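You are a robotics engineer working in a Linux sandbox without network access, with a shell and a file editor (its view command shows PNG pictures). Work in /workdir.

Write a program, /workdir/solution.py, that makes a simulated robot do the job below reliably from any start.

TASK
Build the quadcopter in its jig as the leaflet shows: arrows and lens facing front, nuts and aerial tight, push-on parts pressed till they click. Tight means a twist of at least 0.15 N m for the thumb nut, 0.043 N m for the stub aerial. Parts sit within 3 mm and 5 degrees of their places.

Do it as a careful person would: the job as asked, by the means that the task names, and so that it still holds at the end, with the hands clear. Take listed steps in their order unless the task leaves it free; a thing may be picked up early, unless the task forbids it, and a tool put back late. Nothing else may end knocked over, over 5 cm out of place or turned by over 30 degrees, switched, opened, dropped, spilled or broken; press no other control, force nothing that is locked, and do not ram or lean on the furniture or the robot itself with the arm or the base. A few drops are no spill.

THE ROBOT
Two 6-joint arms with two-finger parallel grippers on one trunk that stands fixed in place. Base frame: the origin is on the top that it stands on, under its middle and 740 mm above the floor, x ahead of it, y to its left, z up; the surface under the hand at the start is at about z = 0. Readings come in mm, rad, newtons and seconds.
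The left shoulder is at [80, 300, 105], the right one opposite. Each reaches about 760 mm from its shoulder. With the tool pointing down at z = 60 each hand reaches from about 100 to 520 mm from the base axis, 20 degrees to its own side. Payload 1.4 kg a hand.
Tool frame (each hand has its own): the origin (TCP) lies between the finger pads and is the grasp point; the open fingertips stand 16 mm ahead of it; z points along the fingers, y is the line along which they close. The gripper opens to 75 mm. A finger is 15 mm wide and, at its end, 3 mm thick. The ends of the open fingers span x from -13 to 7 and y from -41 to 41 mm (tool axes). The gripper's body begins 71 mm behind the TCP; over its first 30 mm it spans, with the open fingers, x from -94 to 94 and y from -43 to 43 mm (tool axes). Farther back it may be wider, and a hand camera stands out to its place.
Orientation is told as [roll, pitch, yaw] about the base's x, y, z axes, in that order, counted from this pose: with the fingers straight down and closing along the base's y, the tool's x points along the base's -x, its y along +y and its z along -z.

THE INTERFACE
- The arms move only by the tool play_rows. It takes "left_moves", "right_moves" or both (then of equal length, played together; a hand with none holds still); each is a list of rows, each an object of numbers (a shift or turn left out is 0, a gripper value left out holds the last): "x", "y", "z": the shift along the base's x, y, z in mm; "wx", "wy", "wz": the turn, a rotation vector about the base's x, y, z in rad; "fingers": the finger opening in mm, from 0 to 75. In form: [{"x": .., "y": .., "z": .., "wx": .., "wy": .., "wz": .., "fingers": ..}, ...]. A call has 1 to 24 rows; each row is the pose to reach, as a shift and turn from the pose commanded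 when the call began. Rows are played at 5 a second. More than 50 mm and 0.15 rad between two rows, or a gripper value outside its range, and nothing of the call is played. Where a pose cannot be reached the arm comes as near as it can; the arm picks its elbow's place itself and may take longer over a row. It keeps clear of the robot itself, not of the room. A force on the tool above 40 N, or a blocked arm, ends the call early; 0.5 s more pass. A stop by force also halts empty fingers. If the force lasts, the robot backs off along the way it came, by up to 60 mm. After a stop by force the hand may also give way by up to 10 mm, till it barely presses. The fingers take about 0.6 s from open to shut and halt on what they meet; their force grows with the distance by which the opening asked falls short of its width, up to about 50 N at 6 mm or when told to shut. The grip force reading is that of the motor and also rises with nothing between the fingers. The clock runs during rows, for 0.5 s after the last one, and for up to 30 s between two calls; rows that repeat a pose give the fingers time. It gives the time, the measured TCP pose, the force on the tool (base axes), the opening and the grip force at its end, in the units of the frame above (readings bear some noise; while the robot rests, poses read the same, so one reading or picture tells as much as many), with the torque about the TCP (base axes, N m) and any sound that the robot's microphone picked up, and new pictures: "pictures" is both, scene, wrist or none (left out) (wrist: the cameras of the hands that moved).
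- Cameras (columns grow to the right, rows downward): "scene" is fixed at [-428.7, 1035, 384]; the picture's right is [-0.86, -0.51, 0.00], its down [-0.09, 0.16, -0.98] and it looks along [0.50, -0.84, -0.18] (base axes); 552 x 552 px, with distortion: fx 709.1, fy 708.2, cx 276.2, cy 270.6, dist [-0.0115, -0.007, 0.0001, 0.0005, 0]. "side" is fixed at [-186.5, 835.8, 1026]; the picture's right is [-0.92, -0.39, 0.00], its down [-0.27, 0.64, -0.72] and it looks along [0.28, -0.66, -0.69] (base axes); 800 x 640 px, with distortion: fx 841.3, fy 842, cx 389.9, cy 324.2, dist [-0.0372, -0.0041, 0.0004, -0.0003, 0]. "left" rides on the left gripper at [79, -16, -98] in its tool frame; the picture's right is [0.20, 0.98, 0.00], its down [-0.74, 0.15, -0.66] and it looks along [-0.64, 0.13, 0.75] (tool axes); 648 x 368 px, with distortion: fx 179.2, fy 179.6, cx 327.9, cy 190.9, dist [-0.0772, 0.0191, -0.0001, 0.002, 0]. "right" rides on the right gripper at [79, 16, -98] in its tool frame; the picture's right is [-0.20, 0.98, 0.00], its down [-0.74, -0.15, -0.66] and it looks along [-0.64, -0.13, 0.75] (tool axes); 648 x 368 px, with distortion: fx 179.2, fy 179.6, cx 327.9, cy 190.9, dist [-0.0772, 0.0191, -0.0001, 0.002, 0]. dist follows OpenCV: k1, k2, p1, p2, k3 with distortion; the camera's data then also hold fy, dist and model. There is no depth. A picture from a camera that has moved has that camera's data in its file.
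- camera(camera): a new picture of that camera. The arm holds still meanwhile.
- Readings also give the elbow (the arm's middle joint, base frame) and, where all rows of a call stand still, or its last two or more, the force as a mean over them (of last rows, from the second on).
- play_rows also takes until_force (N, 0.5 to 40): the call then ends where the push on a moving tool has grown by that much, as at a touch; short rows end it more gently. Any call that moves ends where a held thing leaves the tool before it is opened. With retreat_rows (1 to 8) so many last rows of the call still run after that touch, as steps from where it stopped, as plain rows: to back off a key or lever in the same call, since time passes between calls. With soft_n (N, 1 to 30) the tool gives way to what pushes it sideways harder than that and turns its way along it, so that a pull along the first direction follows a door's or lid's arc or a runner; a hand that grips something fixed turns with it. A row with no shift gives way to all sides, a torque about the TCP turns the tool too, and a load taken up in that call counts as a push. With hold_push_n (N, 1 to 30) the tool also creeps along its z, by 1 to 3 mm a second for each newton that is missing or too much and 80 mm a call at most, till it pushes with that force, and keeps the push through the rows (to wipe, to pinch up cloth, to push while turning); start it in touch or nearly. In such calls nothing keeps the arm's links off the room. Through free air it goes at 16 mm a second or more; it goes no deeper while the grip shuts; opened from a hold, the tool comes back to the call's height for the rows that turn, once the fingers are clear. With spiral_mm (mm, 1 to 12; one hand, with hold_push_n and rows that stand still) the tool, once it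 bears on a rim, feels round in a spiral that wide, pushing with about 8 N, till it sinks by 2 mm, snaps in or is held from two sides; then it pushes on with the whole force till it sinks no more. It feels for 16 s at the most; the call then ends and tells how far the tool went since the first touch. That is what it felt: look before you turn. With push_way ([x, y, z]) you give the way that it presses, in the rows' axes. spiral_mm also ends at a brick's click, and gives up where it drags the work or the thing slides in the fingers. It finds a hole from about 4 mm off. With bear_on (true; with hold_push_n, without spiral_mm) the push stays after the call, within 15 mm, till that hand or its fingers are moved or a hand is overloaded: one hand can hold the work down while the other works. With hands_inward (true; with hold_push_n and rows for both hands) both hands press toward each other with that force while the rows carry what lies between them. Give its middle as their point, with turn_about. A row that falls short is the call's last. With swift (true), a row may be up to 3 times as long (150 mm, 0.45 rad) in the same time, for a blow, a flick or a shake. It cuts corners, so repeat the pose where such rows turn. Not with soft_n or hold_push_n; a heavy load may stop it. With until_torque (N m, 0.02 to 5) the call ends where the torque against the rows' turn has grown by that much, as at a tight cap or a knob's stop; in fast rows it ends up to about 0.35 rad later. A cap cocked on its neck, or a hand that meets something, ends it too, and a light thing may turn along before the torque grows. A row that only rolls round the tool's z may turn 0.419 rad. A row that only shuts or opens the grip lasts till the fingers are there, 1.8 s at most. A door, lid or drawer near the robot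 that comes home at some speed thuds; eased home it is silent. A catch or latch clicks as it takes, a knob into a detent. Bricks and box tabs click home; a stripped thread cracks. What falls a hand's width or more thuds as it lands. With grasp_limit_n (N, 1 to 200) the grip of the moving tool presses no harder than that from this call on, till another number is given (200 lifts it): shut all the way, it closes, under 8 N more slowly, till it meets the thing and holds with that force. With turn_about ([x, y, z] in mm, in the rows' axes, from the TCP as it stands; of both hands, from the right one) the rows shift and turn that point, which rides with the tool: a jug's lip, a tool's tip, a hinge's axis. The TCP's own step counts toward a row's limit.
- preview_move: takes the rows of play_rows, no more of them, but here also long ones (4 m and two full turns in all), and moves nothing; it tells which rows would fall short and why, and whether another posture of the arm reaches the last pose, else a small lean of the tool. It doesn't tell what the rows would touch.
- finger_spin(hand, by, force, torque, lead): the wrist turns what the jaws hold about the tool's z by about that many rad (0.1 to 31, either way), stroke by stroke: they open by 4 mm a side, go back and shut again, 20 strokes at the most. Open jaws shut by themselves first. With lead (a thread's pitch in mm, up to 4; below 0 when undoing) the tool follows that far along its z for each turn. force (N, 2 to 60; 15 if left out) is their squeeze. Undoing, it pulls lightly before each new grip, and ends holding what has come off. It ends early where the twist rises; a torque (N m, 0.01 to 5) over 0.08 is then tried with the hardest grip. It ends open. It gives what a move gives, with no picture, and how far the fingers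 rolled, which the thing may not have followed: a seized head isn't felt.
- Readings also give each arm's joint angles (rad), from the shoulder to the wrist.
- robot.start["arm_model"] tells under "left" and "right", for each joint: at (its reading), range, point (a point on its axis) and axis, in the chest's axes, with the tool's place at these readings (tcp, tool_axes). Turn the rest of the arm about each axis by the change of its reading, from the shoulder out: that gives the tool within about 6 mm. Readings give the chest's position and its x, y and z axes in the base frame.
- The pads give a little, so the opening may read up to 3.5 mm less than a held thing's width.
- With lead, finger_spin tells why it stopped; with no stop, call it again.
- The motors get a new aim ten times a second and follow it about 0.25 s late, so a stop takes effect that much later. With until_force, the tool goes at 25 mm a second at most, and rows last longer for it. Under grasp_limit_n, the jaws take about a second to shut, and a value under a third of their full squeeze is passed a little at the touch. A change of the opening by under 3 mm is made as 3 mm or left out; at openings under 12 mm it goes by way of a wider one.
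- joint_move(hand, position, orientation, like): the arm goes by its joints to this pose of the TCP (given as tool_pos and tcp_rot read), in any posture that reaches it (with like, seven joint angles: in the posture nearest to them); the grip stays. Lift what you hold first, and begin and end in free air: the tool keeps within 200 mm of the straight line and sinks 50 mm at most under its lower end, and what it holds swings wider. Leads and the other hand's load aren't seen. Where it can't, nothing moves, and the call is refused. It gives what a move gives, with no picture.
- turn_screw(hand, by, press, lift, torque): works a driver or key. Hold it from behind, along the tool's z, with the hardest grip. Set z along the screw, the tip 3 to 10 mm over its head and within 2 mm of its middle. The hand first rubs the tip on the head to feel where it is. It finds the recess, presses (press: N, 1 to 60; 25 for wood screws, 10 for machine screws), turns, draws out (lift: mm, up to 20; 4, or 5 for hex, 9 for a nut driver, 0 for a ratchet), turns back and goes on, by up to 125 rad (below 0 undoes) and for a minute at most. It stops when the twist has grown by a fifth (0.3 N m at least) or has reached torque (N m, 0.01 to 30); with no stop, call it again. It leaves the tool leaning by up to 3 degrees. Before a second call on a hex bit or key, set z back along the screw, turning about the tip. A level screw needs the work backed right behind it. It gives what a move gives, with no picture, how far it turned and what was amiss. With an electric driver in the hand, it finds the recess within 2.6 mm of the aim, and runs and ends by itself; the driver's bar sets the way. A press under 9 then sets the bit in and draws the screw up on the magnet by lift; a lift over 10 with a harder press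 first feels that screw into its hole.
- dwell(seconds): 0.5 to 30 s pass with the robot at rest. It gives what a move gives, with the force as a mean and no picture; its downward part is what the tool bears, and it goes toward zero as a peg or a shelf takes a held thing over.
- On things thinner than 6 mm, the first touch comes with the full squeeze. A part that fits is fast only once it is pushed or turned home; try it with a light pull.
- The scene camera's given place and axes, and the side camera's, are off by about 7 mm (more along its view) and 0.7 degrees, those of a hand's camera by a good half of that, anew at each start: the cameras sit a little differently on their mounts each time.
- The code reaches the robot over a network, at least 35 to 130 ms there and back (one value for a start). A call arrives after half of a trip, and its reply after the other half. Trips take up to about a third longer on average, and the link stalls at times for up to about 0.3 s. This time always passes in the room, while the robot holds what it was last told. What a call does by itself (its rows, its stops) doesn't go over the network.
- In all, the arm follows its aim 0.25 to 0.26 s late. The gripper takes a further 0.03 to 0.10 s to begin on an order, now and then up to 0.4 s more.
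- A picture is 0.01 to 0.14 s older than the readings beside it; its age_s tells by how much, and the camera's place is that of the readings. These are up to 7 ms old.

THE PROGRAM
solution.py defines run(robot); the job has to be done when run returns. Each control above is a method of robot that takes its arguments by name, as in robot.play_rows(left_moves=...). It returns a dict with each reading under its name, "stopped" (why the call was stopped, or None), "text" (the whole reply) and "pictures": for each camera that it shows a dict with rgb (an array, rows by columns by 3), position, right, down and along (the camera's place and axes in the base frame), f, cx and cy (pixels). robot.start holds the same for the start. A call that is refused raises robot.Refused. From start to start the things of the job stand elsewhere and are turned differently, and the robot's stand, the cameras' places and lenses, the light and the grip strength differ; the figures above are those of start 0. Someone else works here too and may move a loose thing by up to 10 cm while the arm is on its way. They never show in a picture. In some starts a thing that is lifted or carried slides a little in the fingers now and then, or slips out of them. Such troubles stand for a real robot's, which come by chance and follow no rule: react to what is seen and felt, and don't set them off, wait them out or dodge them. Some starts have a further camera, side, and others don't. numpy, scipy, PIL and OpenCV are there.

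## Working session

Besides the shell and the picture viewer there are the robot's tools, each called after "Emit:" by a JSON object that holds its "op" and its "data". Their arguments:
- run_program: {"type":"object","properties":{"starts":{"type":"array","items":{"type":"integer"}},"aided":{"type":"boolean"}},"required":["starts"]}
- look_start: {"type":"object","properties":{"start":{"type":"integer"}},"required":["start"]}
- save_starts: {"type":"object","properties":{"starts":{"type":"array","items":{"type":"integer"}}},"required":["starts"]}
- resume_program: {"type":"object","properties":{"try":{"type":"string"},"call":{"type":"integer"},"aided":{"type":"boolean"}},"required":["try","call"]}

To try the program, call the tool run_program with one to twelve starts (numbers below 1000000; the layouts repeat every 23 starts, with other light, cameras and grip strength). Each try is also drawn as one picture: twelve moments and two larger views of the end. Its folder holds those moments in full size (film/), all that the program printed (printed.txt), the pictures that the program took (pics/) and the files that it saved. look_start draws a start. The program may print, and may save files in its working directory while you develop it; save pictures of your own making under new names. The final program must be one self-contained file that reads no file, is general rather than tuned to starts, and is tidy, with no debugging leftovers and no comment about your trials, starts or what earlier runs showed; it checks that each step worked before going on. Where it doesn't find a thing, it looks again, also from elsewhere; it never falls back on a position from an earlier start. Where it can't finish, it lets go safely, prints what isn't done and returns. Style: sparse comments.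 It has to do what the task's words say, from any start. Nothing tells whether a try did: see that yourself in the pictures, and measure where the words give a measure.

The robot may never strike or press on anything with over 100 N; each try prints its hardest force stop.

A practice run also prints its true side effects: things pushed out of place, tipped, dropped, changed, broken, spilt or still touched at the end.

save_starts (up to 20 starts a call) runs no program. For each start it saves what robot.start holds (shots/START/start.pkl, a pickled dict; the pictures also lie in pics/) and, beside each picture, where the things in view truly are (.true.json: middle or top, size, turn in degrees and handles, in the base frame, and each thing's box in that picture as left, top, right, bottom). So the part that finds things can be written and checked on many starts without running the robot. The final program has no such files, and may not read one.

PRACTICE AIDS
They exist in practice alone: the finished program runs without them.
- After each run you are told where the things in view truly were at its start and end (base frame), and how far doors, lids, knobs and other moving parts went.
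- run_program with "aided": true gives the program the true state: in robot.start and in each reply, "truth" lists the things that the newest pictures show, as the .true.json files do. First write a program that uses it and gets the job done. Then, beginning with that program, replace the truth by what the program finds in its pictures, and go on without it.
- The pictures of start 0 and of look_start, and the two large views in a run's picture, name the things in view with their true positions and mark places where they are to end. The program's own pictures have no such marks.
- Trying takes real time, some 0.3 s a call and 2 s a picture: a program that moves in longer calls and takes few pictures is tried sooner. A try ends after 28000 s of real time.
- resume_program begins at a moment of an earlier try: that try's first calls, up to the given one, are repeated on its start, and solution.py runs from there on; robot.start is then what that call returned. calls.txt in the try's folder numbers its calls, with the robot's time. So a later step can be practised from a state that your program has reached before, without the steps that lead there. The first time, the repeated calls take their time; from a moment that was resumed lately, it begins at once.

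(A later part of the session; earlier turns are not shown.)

```bash
cd /workdir && ls -la . src dev runs && wc -l src/*.py && cat src/a_geom.py src/b_vision.py
```

```text
.:
total 68
drwxr-xr-x  8 agent agent  4096 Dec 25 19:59 .
drwxr-xr-x 22 root  root   4096 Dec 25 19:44 ..
drwxr-xr-x  2 agent agent  4096 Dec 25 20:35 dev
drwxr-xr-x  3 agent agent  4096 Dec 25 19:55 pics
drwxr-xr-x 10 agent agent  4096 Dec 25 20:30 runs
drwxr-xr-x 28 agent agent  4096 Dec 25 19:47 shots
-rw-r--r--  1 agent agent 35726 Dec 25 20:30 solution.py
drwxr-xr-x  2 agent agent  4096 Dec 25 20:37 src
drwxr-xr-x  3 agent agent  4096 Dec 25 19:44 start0

dev:
total 116
drwxr-xr-x 2 agent agent 4096 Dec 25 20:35 .
drwxr-xr-x 8 agent agent 4096 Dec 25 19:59 ..
-rw-r--r-- 1 agent agent  946 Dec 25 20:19 ba.py
-rw-r--r-- 1 agent agent 2012 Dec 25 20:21 ba2.py
-rw-r--r-- 1 agent agent 2018 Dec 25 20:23 ba3.py
-rw-r--r-- 1 agent agent 2783 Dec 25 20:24 ba4.py
-rw-r--r-- 1 agent agent 4526 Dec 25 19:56 base.py
-rw-r--r-- 1 agent agent  471 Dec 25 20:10 cal0.pkl
-rw-r--r-- 1 agent agent  290 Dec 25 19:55 dump.py
-rw-r--r-- 1 agent agent 2406 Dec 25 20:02 e1.py
-rw-r--r-- 1 agent agent 2894 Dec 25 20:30 e2.py
-rw-r--r-- 1 agent agent 3073 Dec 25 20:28 fing.py
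-rw-r--r-- 1 agent agent 7088 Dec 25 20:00 jigT.pkl
-rw-r--r-- 1 agent agent 7217 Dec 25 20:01 jigT2.pkl
-rw-r--r-- 1 agent agent 2442 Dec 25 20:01 jigdef.py
-rw-r--r-- 1 agent agent  713 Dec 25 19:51 k1.py
-rw-r--r-- 1 agent agent 1230 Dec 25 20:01 kin0.py
-rw-r--r-- 1 agent agent  552 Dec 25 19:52 lf.py
-rw-r--r-- 1 agent agent  242 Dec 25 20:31 lib.py
-rw-r--r-- 1 agent agent  756 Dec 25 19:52 m.py
-rw-r--r-- 1 agent agent 3509 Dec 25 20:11 partdef.py
-rw-r--r-- 1 agent agent 3838 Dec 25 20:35 refit.py
-rw-r--r-- 1 agent agent 2810 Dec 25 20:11 t.py
-rw-r--r-- 1 agent agent 1693 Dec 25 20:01 t2.py
-rw-r--r-- 1 agent agent 5606 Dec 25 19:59 tools.py

runs:
total 40
drwxr-xr-x 10 agent agent 4096 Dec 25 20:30 .
drwxr-xr-x  8 agent agent 4096 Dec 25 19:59 ..
drwxr-xr-x  4 agent agent 4096 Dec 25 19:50 003_start0
drwxr-xr-x  4 agent agent 4096 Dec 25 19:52 004_start0
drwxr-xr-x  4 agent agent 4096 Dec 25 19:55 005_start0
drwxr-xr-x  4 agent agent 4096 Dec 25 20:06 006_start0
drwxr-xr-x  4 agent agent 4096 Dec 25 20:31 007_start0
drwxr-xr-x  4 agent agent 4096 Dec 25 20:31 007_start1
drwxr-xr-x  4 agent agent 4096 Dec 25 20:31 007_start2
drwxr-xr-x  4 agent agent 4096 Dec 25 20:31 007_start3

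src:
total 64
drwxr-xr-x 2 agent agent  4096 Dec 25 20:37 .
drwxr-xr-x 8 agent agent  4096 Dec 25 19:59 ..
-rw-r--r-- 1 agent agent  1779 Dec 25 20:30 a_geom.py
-rw-r--r-- 1 agent agent 16229 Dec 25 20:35 b_vision.py
-rw-r--r-- 1 agent agent  7601 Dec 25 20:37 c_models.py
-rw-r--r-- 1 agent agent  8391 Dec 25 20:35 d_kin.py
-rw-r--r-- 1 agent agent  4341 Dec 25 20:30 e_room.py
-rw-r--r-- 1 agent agent  6313 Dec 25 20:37 f_find.py
   84 src/a_geom.py
  326 src/b_vision.py
  136 src/c_models.py
  166 src/d_kin.py
   87 src/e_room.py
  121 src/f_find.py
  920 total
"""Builds the quadcopter in its jig, guided by shape models fitted to the hand cameras' pictures."""
import functools
import itertools

import cv2
import numpy as np
from scipy.spatial import ConvexHull
from scipy.spatial.transform import Rotation

PI = np.pi
DEG = PI / 180
UP = np.array([0., 0., 1.])
DOWN = np.diag([-1., 1., -1.])


# ---------------------------------------------------------------- poses

def rot(v):
    return cv2.Rodrigues(np.array(v, float))[0]


def rotvec(R):
    w = np.array([R[2, 1] - R[1, 2], R[0, 2] - R[2, 0], R[1, 0] - R[0, 1]]) / 2
    angle = np.arctan2(np.sqrt(w @ w), (np.trace(R[:3, :3]) - 1) / 2)
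    return w / np.sinc(angle / PI) if angle < 3 else Rotation.from_matrix(R[:3, :3]).as_rotvec()


def rx(a):
    return rot([a, 0, 0])


def ry(a):
    return rot([0, a, 0])


def rz(a):
    return rot([0, 0, a])


def pose(p=(0, 0, 0), R=None):
    T = np.eye(4)
    T[:3, 3] = p
    if R is not None:
        T[:3, :3] = R
    return T


def inv(T):
    return pose(-T[:3, 3] @ T[:3, :3], T[:3, :3].T)


def apply(T, points):
    return np.asarray(points, float) @ T[:3, :3].T + T[:3, 3]


def nudged(T, step):
    """T shifted by step[:3] and turned about its own origin by step[3:], both in the outer axes."""
    return pose(T[:3, 3] + step[:3], rot(step[3:]) @ T[:3, :3])


def gap_between(A, B):
    """The step that takes B to A."""
    return np.r_[A[:3, 3] - B[:3, 3], rotvec(A[:3, :3] @ B[:3, :3].T)]


def shifted(T, shift):
    return pose(T[:3, 3] + shift, T[:3, :3])


def heading(T):
    return np.arctan2(T[1, 0], T[0, 0])


def wrap(a, period=2 * PI):
    return (a + period / 2) % period - period / 2


def norm(v):
    return np.linalg.norm(v, axis=-1)


def unit(v):
    return v / np.maximum(norm(v), 1e-9)[..., None]


# ---------------------------------------------------------------- shape models

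class Solid:
    """A convex piece of a model. Its colour is that of an upward face when the table looks like TABLE."""

    def __init__(self, points, colour, trust=1.0):
        self.points = np.array(points, float)
        self.colour, self.trust = np.array(colour, float), trust

    def moved(self, T):
        return Solid(apply(T, self.points), self.colour, self.trust)


def box(x, y, z, colour, trust=1.0):
    return Solid(list(itertools.product(x, y, z)), colour, trust)


def slab(outline, z, colour, trust=1.0):
    return Solid([(x, y, h) for x, y in outline for h in z], colour, trust)


def lathe(profile, colour, at=(0, 0), trust=1.0, sides=None):
    """A convex body of revolution; profile lists (radius, height)."""
    widest = max(r for r, _ in profile)
    n = sides or (12 if widest < 4.2 else 20 if widest < 9.2 else 32)
    a = np.arange(n) * 2 * PI / n
    grow = 1 if sides else 1 + (PI / n) ** 2 / 3
    return Solid([(at[0] + r * grow * c, at[1] + r * grow * s, z) for r, z in profile
                  for c, s in zip(np.cos(a), np.sin(a))], colour, trust)


def rod(r, z, colour, at=(0, 0), trust=1.0):
    return lathe([(r, z[0]), (r, z[1])], colour, at, trust)


def spot(r, z, colour, at=(0, 0), trust=1.0):
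    return rod(r, (z - 0.06, z + 0.06), colour, at, trust)


class Model:
    """Solids, with sample points along their edges."""

    def __init__(self, solids, spacing=2.0):
        self.solids = solids
        self.corners = np.vstack([s.points for s in solids])
        self.planes, samples, base = [], [], 0
        for k, s in enumerate(solids):
            hull = ConvexHull(s.points)
            eq = hull.equations
            self.planes.append(eq[np.unique(eq.round(5), axis=0, return_index=True)[1]])
            for f, (tri, around) in enumerate(zip(hull.simplices, hull.neighbors)):
                for c, g in enumerate(around):
                    i, j = tri[c - 1], tri[c - 2]
                    length = norm(s.points[i] - s.points[j])
                    if g < f or eq[f, :3] @ eq[g, :3] > 0.9999 or length < 0.5 or not s.trust:
                        continue
                    n = max(1, round(length / spacing))
                    samples += [(k, base + i, base + j, (m + 0.5) / n, length / n, *eq[f, :3], *eq[g, :3])
                                for m in range(n)]
            base += len(s.points)
        samples = np.array(samples).reshape(-1, 11)
        self.owner, self.first, self.second = samples[:, :3].astype(int).T
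        self.share, self.length = samples[:, 3], samples[:, 4]
        self.face_a, self.face_b = samples[:, 5:8], samples[:, 8:]
        along = self.corners[self.second] - self.corners[self.first]
        self.points = self.corners[self.first] + along * self.share[:, None]
        self.along = unit(along)
        self.sharp = (self.face_a * self.face_b).sum(1) < 0.6
        self.centres = np.array([(s.points.min(0) + s.points.max(0)) / 2 for s in solids])
        self.radii = np.array([norm(s.points - c).max() for s, c in zip(solids, self.centres)])
        self.colours = np.array([s.colour for s in solids])
        self.trust = np.array([s.trust for s in solids])

    def cast(self, eye, rays, depth):
        """For rays that meet the model nearer than depth (which is updated): the solid and its normal."""
        solid, normal = np.full(len(rays), -1), np.zeros((len(rays), 3))
        to = self.centres - eye
        near = (to ** 2).sum(1)[:, None] - np.maximum(to @ rays.T, 0) ** 2 < self.radii[:, None] ** 2
        for k in np.flatnonzero(near.any(1)):
            idx, eq = np.flatnonzero(near[k]), self.planes[k]
            slope = rays[idx] @ eq[:, :3].T + 1e-12
            t = -(eq[:, :3] @ eye + eq[:, 3]) / slope
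            entry = np.where(slope < 0, t, -np.inf)
            face, t_in = entry.argmax(1), entry.max(1)
            hit = (t_in > 0) & (t_in < np.where(slope > 0, t, np.inf).min(1)) & (t_in < depth[idx])
            idx = idx[hit]
            depth[idx], solid[idx], normal[idx] = t_in[hit], k, eq[face[hit], :3]
        return solid, normal


class Body:
    """A model at a pose. spread is None for a known pose, else the prior's 6 x 6 covariance."""

    def __init__(self, model, T, spread=None, tracked=True):
        self.model, self.T, self.spread, self.tracked = model, T, spread, tracked
        self.support = 0.0


def spread_of(shift, turn, R=np.eye(3)):
    """Covariance from standard deviations (mm, degrees) along the axes R."""
    S = np.zeros((6, 6))
    S[:3, :3] = R @ np.diag(np.ones(3) * np.square(shift)) @ R.T
    S[3:, 3:] = R @ np.diag(np.ones(3) * np.square(np.multiply(turn, DEG))) @ R.T
    return S


# ---------------------------------------------------------------- pictures

TABLE = np.array([135., 143., 160.])
UNSHADE = np.eye(3) - 0.65 * np.outer(unit(TABLE), unit(TABLE))


class View:
    """A picture with its camera's pose T, scaled so that the table has its usual colour."""

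    def __init__(self, picture, T=None, gain=None):
        u, _, vt = np.linalg.svd(np.array([picture['right'], picture['down'], picture['along']], float).T)
        self.told = pose(picture['position'], u @ vt)
        self.T = self.told if T is None else T
        self.spread = None
        self.riders = []
        self.focal = np.array([picture['f'], picture.get('fy', picture['f'])])
        self.centre = np.array([picture['cx'], picture['cy']])
        self.dist = np.array(picture.get('dist', np.zeros(5)), float)
        self.raw = np.asarray(picture['rgb'], np.float32)
        self.image = self.raw if gain is None else self.raw * np.float32(gain)
        self.size = np.array(self.raw.shape[1::-1])

    def pixels(self, local):
        z = np.maximum(local[..., 2], 1e-3)
        x, y = np.clip(local[..., 0] / z, -4, 4), np.clip(local[..., 1] / z, -4, 4)
        k1, k2, p1, p2, k3 = self.dist
        r2 = x * x + y * y
        g = 1 + r2 * (k1 + r2 * (k2 + r2 * k3))
        return np.stack([x * g + 2 * p1 * x * y + p2 * (r2 + 2 * x * x),
                         y * g + 2 * p2 * x * y + p1 * (r2 + 2 * y * y)], -1) * self.focal + self.centre

    def project(self, points):
        return self.pixels((points - self.T[:3, 3]) @ self.T[:3, :3])

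    def rays(self, uv):
        K = np.array([[self.focal[0], 0, self.centre[0]], [0, self.focal[1], self.centre[1]], [0, 0, 1]])
        flat = cv2.undistortPointsIter(np.array(uv, float).reshape(-1, 1, 2), K, self.dist, None, None,
                                       (cv2.TERM_CRITERIA_COUNT, 20, 0)).reshape(-1, 2)
        return unit(np.c_[flat, np.ones(len(flat))]) @ self.T[:3, :3].T

    def on_plane(self, uv, z):
        rays = self.rays(uv)
        return self.T[:3, 3] + rays * ((z - self.T[2, 3]) / np.minimum(rays[:, 2], -0.02))[:, None]

    def inside(self, uv, border=3):
        return ((uv > border) & (uv < self.size - 1 - border)).all(-1)

    def sample(self, uv, image=None):
        image = self.image if image is None else image
        flat = np.asarray(uv, np.float32).reshape(-1, 2)
        grid = np.zeros((len(flat) // 512 + 1, 512, 2), np.float32)
        grid.reshape(-1, 2)[:len(flat)] = flat
        got = cv2.remap(image, grid, None, cv2.INTER_LINEAR, borderMode=cv2.BORDER_REPLICATE)
        return got.reshape(-1, *image.shape[2:])[:len(flat)].reshape(*uv.shape[:-1], *image.shape[2:])

    def with_riders(self, bodies):
        return bodies + [Body(m, self.T @ T, tracked=False) for m, T in self.riders]

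    def trace(self, bodies, rays):
        """Per ray: the body and solid that it meets (-1: none), the distance and the expected colour."""
        depth = np.full(len(rays), 1e5)
        which, solid = np.full(len(rays), -1), np.full(len(rays), -1)
        colour = np.tile(TABLE, (len(rays), 1))
        for b, body in enumerate(bodies):
            R = body.T[:3, :3]
            s, normal = body.model.cast((self.T[:3, 3] - body.T[:3, 3]) @ R, rays @ R, depth)
            hit = s >= 0
            which[hit], solid[hit] = b, s[hit]
            shade = 0.58 + 0.42 * np.maximum(normal[hit] @ R[2], -0.3)
            colour[hit] = body.model.colours[s[hit]] * shade[:, None]
        return which, solid, depth, colour


class Edges:
    """The edge points of the tracked bodies that a view should show."""

    def __init__(self, view, bodies):
        eye, found = view.T[:3, 3], []
        for b, body in enumerate(bodies):
            if not body.tracked:
                continue
            m = body.model
            to_eye = (eye - body.T[:3, 3]) @ body.T[:3, :3] - m.points
            a, c = (to_eye * m.face_a).sum(1) > 0, (to_eye * m.face_b).sum(1) > 0
            idx = np.flatnonzero((a != c) | (a & m.sharp))
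            found.append(np.c_[np.full(len(idx), b), idx, m.owner[idx], m.points[idx], apply(body.T, m.points[idx]),
                               m.along[idx] @ body.T[:3, :3].T, m.length[idx], m.trust[m.owner[idx]]])
        rows = np.vstack(found)
        rows = rows[view.inside(view.project(rows[:, 6:9]), 4)]
        body, index, owner = rows[:, :3].astype(int).T
        world, along = rows[:, 6:9], rows[:, 9:12]
        uv = view.project(world)
        tangent = (view.project(world + 0.1 * along) - uv) * 10
        normal = unit(tangent) @ np.array([[0., 1.], [-1., 0.]])
        distance = norm(world - eye)
        side = unit(np.cross(world - eye, along))
        side *= np.sign(((view.project(world + 0.1 * side) - uv) * normal).sum(1))[:, None]
        side *= 0.7 * distance[:, None] / view.focal[0]
        rays = unit(np.vstack([world - side, world + side]) - eye)
        which, solid, depth, colour = (a.reshape(2, len(uv), *a.shape[1:])
                                       for a in view.trace(view.with_riders(bodies), rays))
        own = (which == body) & (solid == owner)
        covered = ~own & (depth < distance - 2.5)
        change = colour[1] - colour[0]
        keep = own.any(0) & ~covered.any(0) & (norm(change) > 22)
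        self.body, self.index, self.local = body[keep], index[keep], rows[keep, 3:6]
        self.uv, self.normal, self.change = uv[keep], normal[keep], change[keep]
        self.sides, self.behind = colour[:, keep], which[:, keep]
        self.weight = (np.minimum(norm(tangent) * rows[:, 12], 4) / 3 * rows[:, 13])[keep]

    def response(self, view, uv):
        """How much the picture looks like each edge at the given pixels (n, k, 2): 0 to about 1."""
        n = self.normal[:, None]
        t = n @ np.array([[0., -0.6], [0.6, 0.]])
        before = (view.sample(uv - n + t) + view.sample(uv - n - t)) / 2
        after = (view.sample(uv + n + t) + view.sample(uv + n - t)) / 2
        step, change = (after - before) @ UNSHADE, self.change @ UNSHADE
        rise = (step * unit(change)[:, None]).sum(-1)
        match = np.maximum(rise, 0) / (norm(step) + 1)
        return rise, match ** 2 * np.tanh(np.maximum(rise, 0) / (0.3 * norm(change)[:, None] + 2.5))

    def search(self, view, reach):
        """Finds each edge along its normal, within reach pixels."""
        offsets = np.arange(-reach - 0.5, reach + 0.6, 0.5)
        rise, score = self.response(view, self.uv[:, None] + offsets[:, None] * self.normal[:, None])
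        peak = (rise[:, 1:-1] >= rise[:, :-2]) & (rise[:, 1:-1] > rise[:, 2:])
        k = (score[:, 1:-1] * peak * np.exp(-0.7 * (offsets[1:-1] / reach) ** 2)).argmax(1)
        n = np.arange(len(k))
        lo, mid, hi = rise[n, k], rise[n, k + 1], rise[n, k + 2]
        self.offset = offsets[k + 1] + 0.25 * np.clip((hi - lo) / np.maximum(2 * mid - lo - hi, 1e-3), -1, 1)
        self.score = score[n, k + 1] * peak[n, k]
        self.seen = self.uv + self.offset[:, None] * self.normal

    def best_shift(self, view, reach, mask=None):
        """The shift of the whole outline in the picture that suits it best."""
        mask = np.ones(len(self.uv), bool) if mask is None else mask
        steps = np.arange(-reach, reach + 0.1, 1.0 if reach < 9 else 1.5)
        shifts = np.array(list(itertools.product(steps, steps)))
        some = self.subset(np.flatnonzero(mask)[::max(1, mask.sum() // 350)])
        total = some.weight @ some.response(view, some.uv[:, None] + shifts)[1] / max(some.weight.sum(), 1e-6)
        k = (total * np.exp(-0.15 * (norm(shifts) / reach) ** 2)).argmax()
        return shifts[k], total[k]

    def subset(self, idx):
        part = object.__new__(Edges)
        part.uv, part.normal, part.change, part.weight = (self.uv[idx], self.normal[idx], self.change[idx],
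                                                          self.weight[idx])
        return part

    def residuals(self, view, bodies):
        """Edge distances in pixels, with the world points and the distances' slopes by them."""
        Ts = np.array([b.T for b in bodies])[self.body]
        world = np.einsum('nij,nj->ni', Ts[:, :3, :3], self.local) + Ts[:, :3, 3]
        uv = view.project(world[:, None] + np.vstack([np.zeros(3), 0.05 * np.eye(3)]))
        slope = ((uv[:, 1:] - uv[:, :1]) * self.normal[:, None]).sum(-1) / 0.05
        return ((self.seen - uv[:, 0]) * self.normal).sum(1), world, slope


EDGE_NOISE = 1.0


def fit(views, bodies, reaches=(5, 3, 2), coarse=0):
    """Moves the views and bodies that have a spread until the models' edges lie on the pictures' edges.

    Leaves in each body the share of its outline that was found (support) and its length in pixels (extent),
    and in each free item its covariance (doubt).
    """
    free = [item for item in views + bodies if item.spread is not None]
    slot = {id(item): slice(6 * k, 6 * k + 6) for k, item in enumerate(free)}
    priors = [(item.T, np.linalg.inv(item.spread)) for item in free]
    H = np.eye(6 * len(free))
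    for stage, reach in enumerate(((0,) if coarse else ()) + tuple(reaches)):
        edges = [Edges(view, bodies) for view in views]
        for view, e in zip(views, edges):
            if not reach:
                e.seen, e.score = e.uv.copy(), np.ones(len(e.uv))
                for b in np.unique(e.body):
                    if view.spread is not None or bodies[b].spread is not None:
                        e.seen[e.body == b] += e.best_shift(view, coarse, e.body == b)[0]
            elif len(e.uv):
                e.search(view, reach)
            else:
                e.seen, e.score = e.uv, np.zeros(0)
        for it in range(4 if free else 0):
            H, g = np.zeros((6 * len(free),) * 2), np.zeros(6 * len(free))
            for item, (T0, info) in zip(free, priors):
                s = slot[id(item)]
                H[s, s] += info
                g[s] += info @ gap_between(T0, item.T)
            for view, e in zip(views, edges):
                r, world, slope = e.residuals(view, bodies)
                J = np.zeros((len(r), len(g)))
                if view.spread is not None:
                    J[:, slot[id(view)]] = -np.c_[slope, np.cross(world - view.T[:3, 3], slope)]
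                for b, body in enumerate(bodies):
                    if body.spread is not None:
                        m = e.body == b
                        J[m, slot[id(body)]] = np.c_[slope[m], np.cross(world[m] - body.T[:3, 3], slope[m])]
                soft = max(reach * (0.6, 0.4, 0.3, 0.25)[it], 0.5) if reach else 30
                w = e.weight * e.score / (1 + (r / soft) ** 2) ** 2 / EDGE_NOISE ** 2
                if not reach:
                    w *= 0.1
                H += J.T @ (J * w[:, None])
                g += J.T @ (w * r)
            step = np.linalg.solve(H, g)
            for item in free:
                item.T = nudged(item.T, step[slot[id(item)]])
    doubt = np.linalg.inv(H)
    for item in free:
        item.doubt = doubt[slot[id(item)], slot[id(item)]]
    found, extent = np.zeros(len(bodies)), np.zeros(len(bodies))
    for view, e in zip(views, edges):
        e.miss = e.residuals(view, bodies)[0]
        np.add.at(found, e.body, e.weight * np.minimum(e.score * 1.5, 1) * np.exp(-0.5 * (e.miss / 0.8) ** 2))
        np.add.at(extent, e.body, e.weight)
    for body, f, n in zip(bodies, found, extent):
        body.support, body.extent = f / max(n, 1e-6), 3 * n
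    return edges
```

```bash
cd /workdir && cat src/c_models.py src/d_kin.py
```

```text
# ---------------------------------------------------------------- the things, in mm, as they sit in the finished quadcopter

GREY, BLACK, STEEL, WHITE = (178, 175, 170), (62, 62, 64), (190, 190, 190), (205, 205, 208)
MOSS, BRASS, HOLE, COAL = (68, 84, 74), (170, 135, 60), (25, 25, 28), (52, 52, 56)
RED, SAGE, COPPER, GREEN = (175, 52, 47), (85, 105, 97), (120, 75, 45), (55, 97, 70)
BLUE, YELLOW, SLATE = (48, 76, 135), (205, 155, 58), (88, 91, 99)
TEAL, ORANGE = (46, 135, 153), (215, 95, 42)
DECK = 30.0
CORNERS = [(1, 1), (1, -1), (-1, -1), (-1, 1)]


def rounded(x, y, z, r, colour):
    cuts = [(0, r, r), (r, 0, r), (r, r, 0), (0.42 * r,) * 3, (0.3 * r, 0.3 * r, r), (0.3 * r, r, 0.3 * r),
            (r, 0.3 * r, 0.3 * r)]
    return Solid([p for a, b, c in cuts for p in itertools.product((a - x, x - a), (b - y, y - b), (c, z - c))], colour)


def rim(x, y, wall, z, colour):
    inner = (x[0] + wall, x[1] - wall)
    return [box((x[0], inner[0]), (-y, y), z, colour), box((inner[1], x[1]), (-y, y), z, colour),
            box(inner, (-y, wall - y), z, colour), box(inner, (y - wall, y), z, colour)]


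def arrow(base, tip, width, z):
    return slab([(base, -width), (base, width), (tip, 0)], (z, z + 0.2), WHITE)


def jig_solids():
    plate = (DECK - 3, DECK)
    solids = [box((-97.4, 97.4), (-97.4, 97.4), (0, 8), GREY), box((-43.7, 43.7), (-43.7, 43.7), plate, BLACK),
              arrow(6.94, -9.54, 7.72, DECK), box((-77.6, -43.7), (-15.8, 15.8), plate, BLACK),
              box((43.7, 89.6), (-32.3, 32.3), plate, BLACK), box((-11.8, 11.8), (-69.7, -43.7), plate, BLACK),
              box((-11.8, 11.8), (43.7, 69.7), plate, BLACK), rod(4.6, (DECK, 36.4), BRASS, (0, -60)),
              rod(2.7, (36.4, 42.2), BRASS, (0, -60)), rod(2.9, (DECK, 40), STEEL, (0, 60))]
    solids += rim((-76.4, -49.5), 14.44, 3, (DECK, 35.2), YELLOW) + rim((50.7, 87.5), 31.7, 2.9, (DECK, 37.9), MOSS)
    for a, b in CORNERS:
        solids += [rod(10.75, (8, DECK), GREY, (80 * a, 80 * b)), rod(2.25, (DECK, 50.8), STEEL, (34 * a, 34 * b)),
                   rod(1.46, (DECK, 34.7), STEEL, (21 * a, 21 * b)), rod(10, (8, 12), HOLE, (34 * a, 34 * b), 0.3),
                   rod(5.4, (12, plate[0]), HOLE, (34 * a, 34 * b), 0.3)]
    return solids


def finger_solids(gap):
    solids = []
    for s in (-1, 1):
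        tip = [(6.2, 0.2, 15.8), (6.2, 2.8, 15.8), (-5.8, 0.2, 15.8), (-5.8, 2.8, 15.8)]
        knee = [(6.3, 0.2, -11.4), (6.3, 7.6, -11.4), (-27, 0.2, -11.4), (-27, 3, -11.4)]
        root = [(6.1, 0.2, -44.7), (6.1, 21.6, -44.7), (-43, 0.2, -27), (-63, 0.2, -42), (-63, 15, -42)]
        solids += [Solid([(x, s * (gap / 2 + y), z) for x, y, z in piece], BLACK) for piece in (tip + knee, knee + root)]
        solids.append(box((-94, 9), (s * (gap / 2 - 35), s * (gap / 2 + 30)), (-70, -42.5), BLACK, 0))
    return solids + [box((-94, 12), (-50, 50), (-160, -62), BLACK, 0)]


@functools.lru_cache(64)
def gripper_model(gap):
    return Model(finger_solids(gap), 1.5)


def arm_solids():
    wires = [box((-50, -11), (y - 0.8, y + 0.8), (4.2, 5.2), colour, 0.4) for y, colour in ((2, YELLOW), (-2, RED))]
    return [box((-89.2, -8), (-8.1, 8.1), (0, 4.2), SAGE), rod(12.4, (0, 4.21), SAGE), rod(10, (4.2, 8.5), COPPER),
            lathe([(11.7, 8.5), (11.7, 18.6), (7.7, 20.8)], COAL), rod(1.66, (20.8, 27.8), STEEL),
            spot(2.94, 4.2, HOLE, (-65.05, 0)), spot(2.37, 4.2, HOLE, (-83.44, 0))] + wires


def board_solids():
    solids = [box((-43, 43), (-43, 43), (0, 2.5), GREEN), box((-13.5, 13.5), (-13.5, 13.5), (2.5, 13.2), (150, 150, 153)),
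              arrow(-30.3, -41.9, 5.4, 2.5), box((32, 41), (-9.1, 9.1), (2.5, 4), YELLOW)]
    for s in (-1, 1):
        solids += [rod(1.66, (13.2, 18.8), BRASS, (0, 10 * s))] + [spot(3, 2.5, HOLE, (x, 34 * s)) for x in (-34, 34)]
        solids += [box((x - 3.07, x + 3.07), (29.4 * s, 37.4 * s), (2.5, 3), COAL) for x in (-12, 0, 12)]
    return solids


def controller_solids():
    return [box((-16, 16), (-16, 16), (0, 8.55), BLUE), arrow(-0.3, -12.2, 5.6, 8.55),
            box((6.1, 13.85), (-5.9, 5.9), (8.55, 9.4), COAL)] + [spot(2.2, 8.55, HOLE, (0, y)) for y in (-10, 10)]


def propeller_solids(colour, twist):
    a = np.arange(24) * PI / 12
    outline = np.c_[21.2 * np.cos(a), 7.55 * np.sin(a), 0 * a]
    blade = Solid(np.vstack([outline, 0.7 * outline[::2] + 0.8 * UP, 0.7 * outline[::2] - 0.8 * UP]), colour)
    return [lathe([(6, 0), (6, 13), (0.8, 17)], colour)] + [
        blade.moved(pose(R=rz(turn)) @ pose((22.7, 0, 4.6), rx(twist))) for turn in (0, PI)]


class Kind:
    """A kind of part. fold counts the turns about z after which it looks the same; 0 is for round things."""

    def __init__(self, name, solids, keys, fold=1, count=1, lies=False):
        self.name, self.model, self.keys, self.fold, self.count = name, Model(solids, 1.5), keys, fold, count
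        hulls = [ConvexHull(s.points) for s in solids]
        self.middle = np.average(self.model.centres, 0, [h.volume for h in hulls])
        self.radius = norm(self.model.corners - self.middle).max()
        self.rests = self.stable_poses()
        self.usual = [k for k, T in enumerate(self.rests) if k == 0 or lies and abs(T[2, 2]) < 0.5]

    def stable_poses(self):
        """The ways it can lie on a table, upright first, with its middle over the origin."""
        hull, ups = ConvexHull(self.model.corners), [UP]
        heights = -hull.equations @ np.r_[self.middle, 1]
        for k in np.argsort(heights):
            up = -hull.equations[k, :3]
            if (hull.equations @ np.r_[self.middle - up * heights[k], 1]).max() < 1e-3:
                up = up if self.fold else np.array([np.hypot(*up[:2]), 0, up[2]])
                twins = [up, up * [-1, -1, 1]] if self.fold == 2 else [up]
                if max(u @ t for u in ups for t in twins) < 0.85:
                    ups.append(up)
        poses = []
        for up in ups:
            R = rot(unit(np.cross(up, UP) + [0, 1e-7, 0]) * np.arccos(np.clip(up[2], -1, 1)))
            poses.append(pose([*(-R @ self.middle)[:2], -(self.model.corners @ R[2]).min()], R))
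        return poses


JIG = Kind('jig', jig_solids(), [YELLOW])
ARM = Kind('motor arm', arm_solids(), [COAL], count=4)
BOARD = Kind('power board', board_solids(), [GREEN])
NUT = Kind('thumb nut', [rod(6.7, (0, 9.5), RED), rod(12.5, (9.5, 19), RED), spot(2.5, 19, HOLE), spot(2.5, 0.06, HOLE)],
           [RED], 0, 4)
CONTROLLER = Kind('flight controller', controller_solids(), [BLUE])
DOME = Kind('dome cover', [lathe([(27.5, 0), (27.5, 25.6), (24, 33.9), (14, 38.5), (4, 40)], YELLOW)], [YELLOW], 0)
BATTERY = Kind('battery', [rounded(14.35, 28, 25.5, 2.5, SLATE), box((-14.6, 14.6), (-8.8, 8.8), (5, 25.7), YELLOW)],
               [YELLOW], 2)
NOSE = Kind('nose camera', [rounded(9.9, 10.95, 24, 1.5, WHITE),
                            rod(6.75, (9.9, 16.9), COAL).moved(pose((0, 0, 15.2), ry(-PI / 2)))], [WHITE])
PUCK = Kind('positioning puck', [rod(8.65, (0, 12.2), COAL), rod(6.6, (12.2, 24), COAL),
                                 lathe([(12.1, 24), (12.9, 25), (12.9, 32), (10.9, 34)], WHITE)], [WHITE], 0, lies=True)
AERIAL = Kind('stub aerial', [rod(7.14, (0, 9.2), BRASS), lathe([(6.92, 9.2), (6.12, 40.5), (4.3, 42)], COAL),
                              spot(3.1, 0.05, HOLE)], [COAL], 0, lies=True)
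TEAL_PROP = Kind('teal propeller', propeller_solids(TEAL, 0.3), [TEAL], 2, 2)
ORANGE_PROP = Kind('orange propeller', propeller_solids(ORANGE, -0.3), [ORANGE], 2, 2)
KINDS = [BOARD, DOME, BATTERY, TEAL_PROP, ORANGE_PROP, CONTROLLER, NUT, ARM, PUCK, NOSE, AERIAL]

# ---------------------------------------------------------------- the arms' geometry

SHOULDER = {'left': np.array([60., 300., 0.]), 'right': np.array([60., -300., 0.])}
JOINT_LOW = np.array([-2.58, -1.536, 0.035, -1.536, 0.035, -2.059])
JOINT_HIGH = np.array([2.58, 2.059, 3.054, 1.536, 3.107, 2.059])
JOINT_ZERO = np.array([0, 0, PI / 2, PI / 2, PI / 2, 0])
JOINT_AT = np.array([(0, 0, 0), (20, 0, 105), (0, 0, 264), (245, 0, 60), (0, 0, -74), (0, 0, 0)], float)
JOINT_AXIS = np.array([(0, 0, 1), (0, 1, 0), (0, 1, 0), (0, 1, 0), (-1, 0, 0), (0, 0, -1)], float)
LINK_MASS = np.array([0, 1.47, 0.98, 0.47, 0.4, 0.75])
LINK_MIDDLE = np.array([(0, 0, 0), (0, 0, 130), (120, 0, 55), (45, 0, -55), (0, 0, -5), (-5, 0, -75)], float)
FLANGE = pose((-44, 0, -166.3), DOWN)
MOUNT = {'left': pose((78.4, -16.4, -98.1), rot([-0.5995, -0.4875, 1.3028])),
         'right': pose((78.4, 16.4, -98.1), rot([-0.5150, -0.6317, 1.6894]))}


def links(side, q):
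    """The frames of the six links, for one or many sets of joint angles."""
    a = (np.asarray(q) - JOINT_ZERO)[..., None, None]
    K = np.cross(np.eye(3), JOINT_AXIS[:, None])
    frames = np.zeros(a.shape[:-2] + (4, 4))
    frames[..., :3, :3] = np.eye(3) + np.sin(a) * K + (1 - np.cos(a)) * (K @ K)
    frames[..., :3, 3], frames[..., 3, 3] = JOINT_AT, 1
    frames[..., 0, :3, 3] += SHOULDER[side]
    for k in range(1, 6):
        frames[..., k, :, :] = frames[..., k - 1, :, :] @ frames[..., k, :, :]
    return frames


def forward(side, q):
    return links(side, q)[..., -1, :, :] @ FLANGE


def joints(side, T):
    """Joint angles for one or many tool poses; NaN where the arm is too short."""
    R = T[..., :3, :3]
    wrist = T[..., :3, 3] - 44 * R[..., 0] - 166.3 * R[..., 2] - SHOULDER[side]
    turn = np.arctan2(wrist[..., 1], wrist[..., 0])
    c, s = np.cos(turn)[..., None], np.sin(turn)[..., None]
    out, across, up = c * R[..., 0, :] + s * R[..., 1, :], c * R[..., 1, :] - s * R[..., 0, :], R[..., 2, :]
    pitch = np.arctan2(-out[..., 2], -up[..., 2])
    swing = np.arcsin(np.clip(across[..., 2], -1, 1))
    roll = np.arctan2(across[..., 0], across[..., 1])
    u = np.hypot(wrist[..., 0], wrist[..., 1]) + 74 * np.sin(pitch) - 20
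    v = wrist[..., 2] + 74 * np.cos(pitch) - 105
    d, upper, fore = np.hypot(u, v), 264., np.hypot(245, 60)
    with np.errstate(invalid='ignore'):
        lift = np.arctan2(u, v) - np.arccos((upper ** 2 + d * d - fore ** 2) / (2 * upper * d))
        bend = PI - np.arccos((upper ** 2 + fore ** 2 - d * d) / (2 * upper * fore)) + np.arctan2(60, 245)
    return np.stack([turn, lift, bend, pitch + PI - lift - bend, PI / 2 - swing, roll], -1)


def slack(side, T):
    """How far (rad) the pose is from a joint's end or from full stretch."""
    q = joints(side, T)
    room = np.minimum(np.minimum(q - JOINT_LOW, JOINT_HIGH - q).min(-1), (q[..., 2] - 0.42) / 2)
    return np.nan_to_num(room, nan=-1.0)


def joint_axes(frames):
    return (frames[..., :3, :3] @ JOINT_AXIS[..., None])[..., 0]


def gravity_torques(side, q):
    frames = links(side, q)
    middles = (frames[..., :3, :3] @ LINK_MIDDLE[..., None])[..., 0] + frames[..., :3, 3]
    beyond = np.triu(np.ones((6, 6))) * LINK_MASS
    lever = beyond @ middles - frames[..., :3, 3] * beyond.sum(1)[:, None]
    return (np.cross(lever, [0, 0, -9.81e-3]) * joint_axes(frames)).sum(-1)


# ---------------------------------------------------------------- calibration

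SIDES = ('left', 'right')
OFFSET, FLEX, CAMERA, FOOT, PLAY, ERRORS = slice(0, 6), slice(6, 12), slice(12, 18), slice(18, 24), 24, 25
ERROR_SPREAD = np.r_[np.array([1.2, 1.2, 1.2, 2.5, 2.5, 2.5, 0.001, 0.03, 0.06, 0.1, 0.1, 0.001]) * DEG,
                     [3] * 3, [0.35 * DEG] * 3, 12, 12, 7, 0.4 * DEG, 0.6 * DEG, 0.01 * DEG, 0.05 * DEG]
ERROR_USUAL = np.r_[np.zeros(6), np.array([0, 0.04, 0.07, 0.2, 0, 0]) * DEG, np.zeros(12), 0.06 * DEG]


class Calibration:
    """Estimates each arm's errors together with the poses of the things that its camera has seen.

    lag is the way (-1 to 1) in which the first joint last took up its play.
    """

    def __init__(self):
        self.usual = {side: ERROR_USUAL.copy() for side in SIDES}
        self.errors = {side: ERROR_USUAL.copy() for side in SIDES}
        self.prior = {side: np.diag(ERROR_SPREAD ** 2) for side in SIDES}
        self.doubt = {side: np.diag(ERROR_SPREAD ** 2) for side in SIDES}
        self.sightings = []

    def set_mount(self, side, T, covariance):
        self.usual[side][CAMERA] = self.errors[side][CAMERA] = gap_between(T, MOUNT[side])
        self.prior[side][CAMERA, CAMERA] = covariance

    def foot(self, side):
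        return nudged(pose(SHOULDER[side]), self.errors[side][FOOT]) @ pose(-SHOULDER[side])

    def true_joints(self, side, q, lag=0):
        e = self.errors[side]
        return q + e[OFFSET] + e[FLEX] * gravity_torques(side, q) - np.multiply.outer(lag, np.eye(6)[0]) * e[PLAY]

    def frames(self, side, q, lag=0):
        return self.foot(side) @ links(side, self.true_joints(side, q, lag))

    def tool(self, side, q, lag=0):
        return self.frames(side, q, lag)[..., -1, :, :] @ FLANGE

    def readings(self, side, T):
        """What the joints read when the tool truly is at T."""
        q = joints(side, inv(self.foot(side)) @ T)
        return 2 * q - self.true_joints(side, q)

    def mount(self, side):
        return nudged(MOUNT[side], self.errors[side][CAMERA])

    def slopes(self, side, q, lag, points):
        """How points that ride on the camera shift and turn with each of the arm's errors: (n, 6, ERRORS)."""
        def turns(axes, about):
            return np.concatenate([np.cross(axes, points[:, None] - about), axes], -1)

        def shifts(axes):
            return np.concatenate([axes, 0 * axes], -1)

        frames = self.frames(side, q, lag)
        tool = frames[:, -1] @ FLANGE
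        own, world = tool[:, :3, :3].transpose(0, 2, 1), np.tile(np.eye(3), (len(q), 1, 1))
        by_joint = turns(joint_axes(frames), frames[..., :3, 3])
        return np.concatenate([by_joint, by_joint * gravity_torques(side, q)[..., None], shifts(own),
                               turns(own, (tool @ self.mount(side))[:, None, :3, 3]), shifts(world),
                               turns(world, SHOULDER[side]), -by_joint[:, :1] * lag[:, None, None]], 1).transpose(0, 2, 1)

    def add(self, view, mark, seen_at, covariance):
        """mark is a body with an anchor, which is the prior mean and covariance of its pose."""
        self.sightings.append((view.side, view.q, view.lag, mark, inv(view.T) @ seen_at, np.linalg.inv(covariance)))

    def solve(self, rounds=2):
        marks = list({id(s[3]): s[3] for s in self.sightings}.values())
        slot = {id(m): 2 * ERRORS + 6 * k + np.arange(6) for k, m in enumerate(marks)}
        slot.update({side: ERRORS * k + np.arange(ERRORS) for k, side in enumerate(SIDES)})
        n = 2 * ERRORS + 6 * len(marks)
        for _ in range(rounds):
            H, g = np.zeros((n, n)), np.zeros(n)
            priors = [(id(m), m.anchor[1], gap_between(m.anchor[0], m.T)) for m in marks]
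            for key, covariance, miss in priors + [(s, self.prior[s], self.usual[s] - self.errors[s]) for s in SIDES]:
                info = np.linalg.inv(covariance)
                H[np.ix_(slot[key], slot[key])], g[slot[key]] = info, info @ miss
            self.misfit = []
            for side in {s[0] for s in self.sightings}:
                _, q, lag, things, relative, infos = zip(*[s for s in self.sightings if s[0] == side])
                q, lag = np.array(q), np.array(lag, float)
                seen = self.tool(side, q, lag) @ self.mount(side) @ np.array(relative)
                for mark, info, T, J in zip(things, infos, seen, self.slopes(side, q, lag, seen[:, :3, 3])):
                    r, J = gap_between(mark.T, T), np.c_[J, -np.eye(6)]
                    self.misfit.append((side, mark, r, r @ info @ r))
                    W = J.T @ info / np.sqrt(1 + r @ info @ r / 12)
                    idx = np.r_[slot[side], slot[id(mark)]]
                    H[np.ix_(idx, idx)] += W @ J
                    g[idx] += W @ r
            step = np.linalg.solve(H, g)
            for side in SIDES:
                self.errors[side] = self.errors[side] + step[slot[side]]
            for m in marks:
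                m.T = nudged(m.T, step[slot[id(m)]])
```

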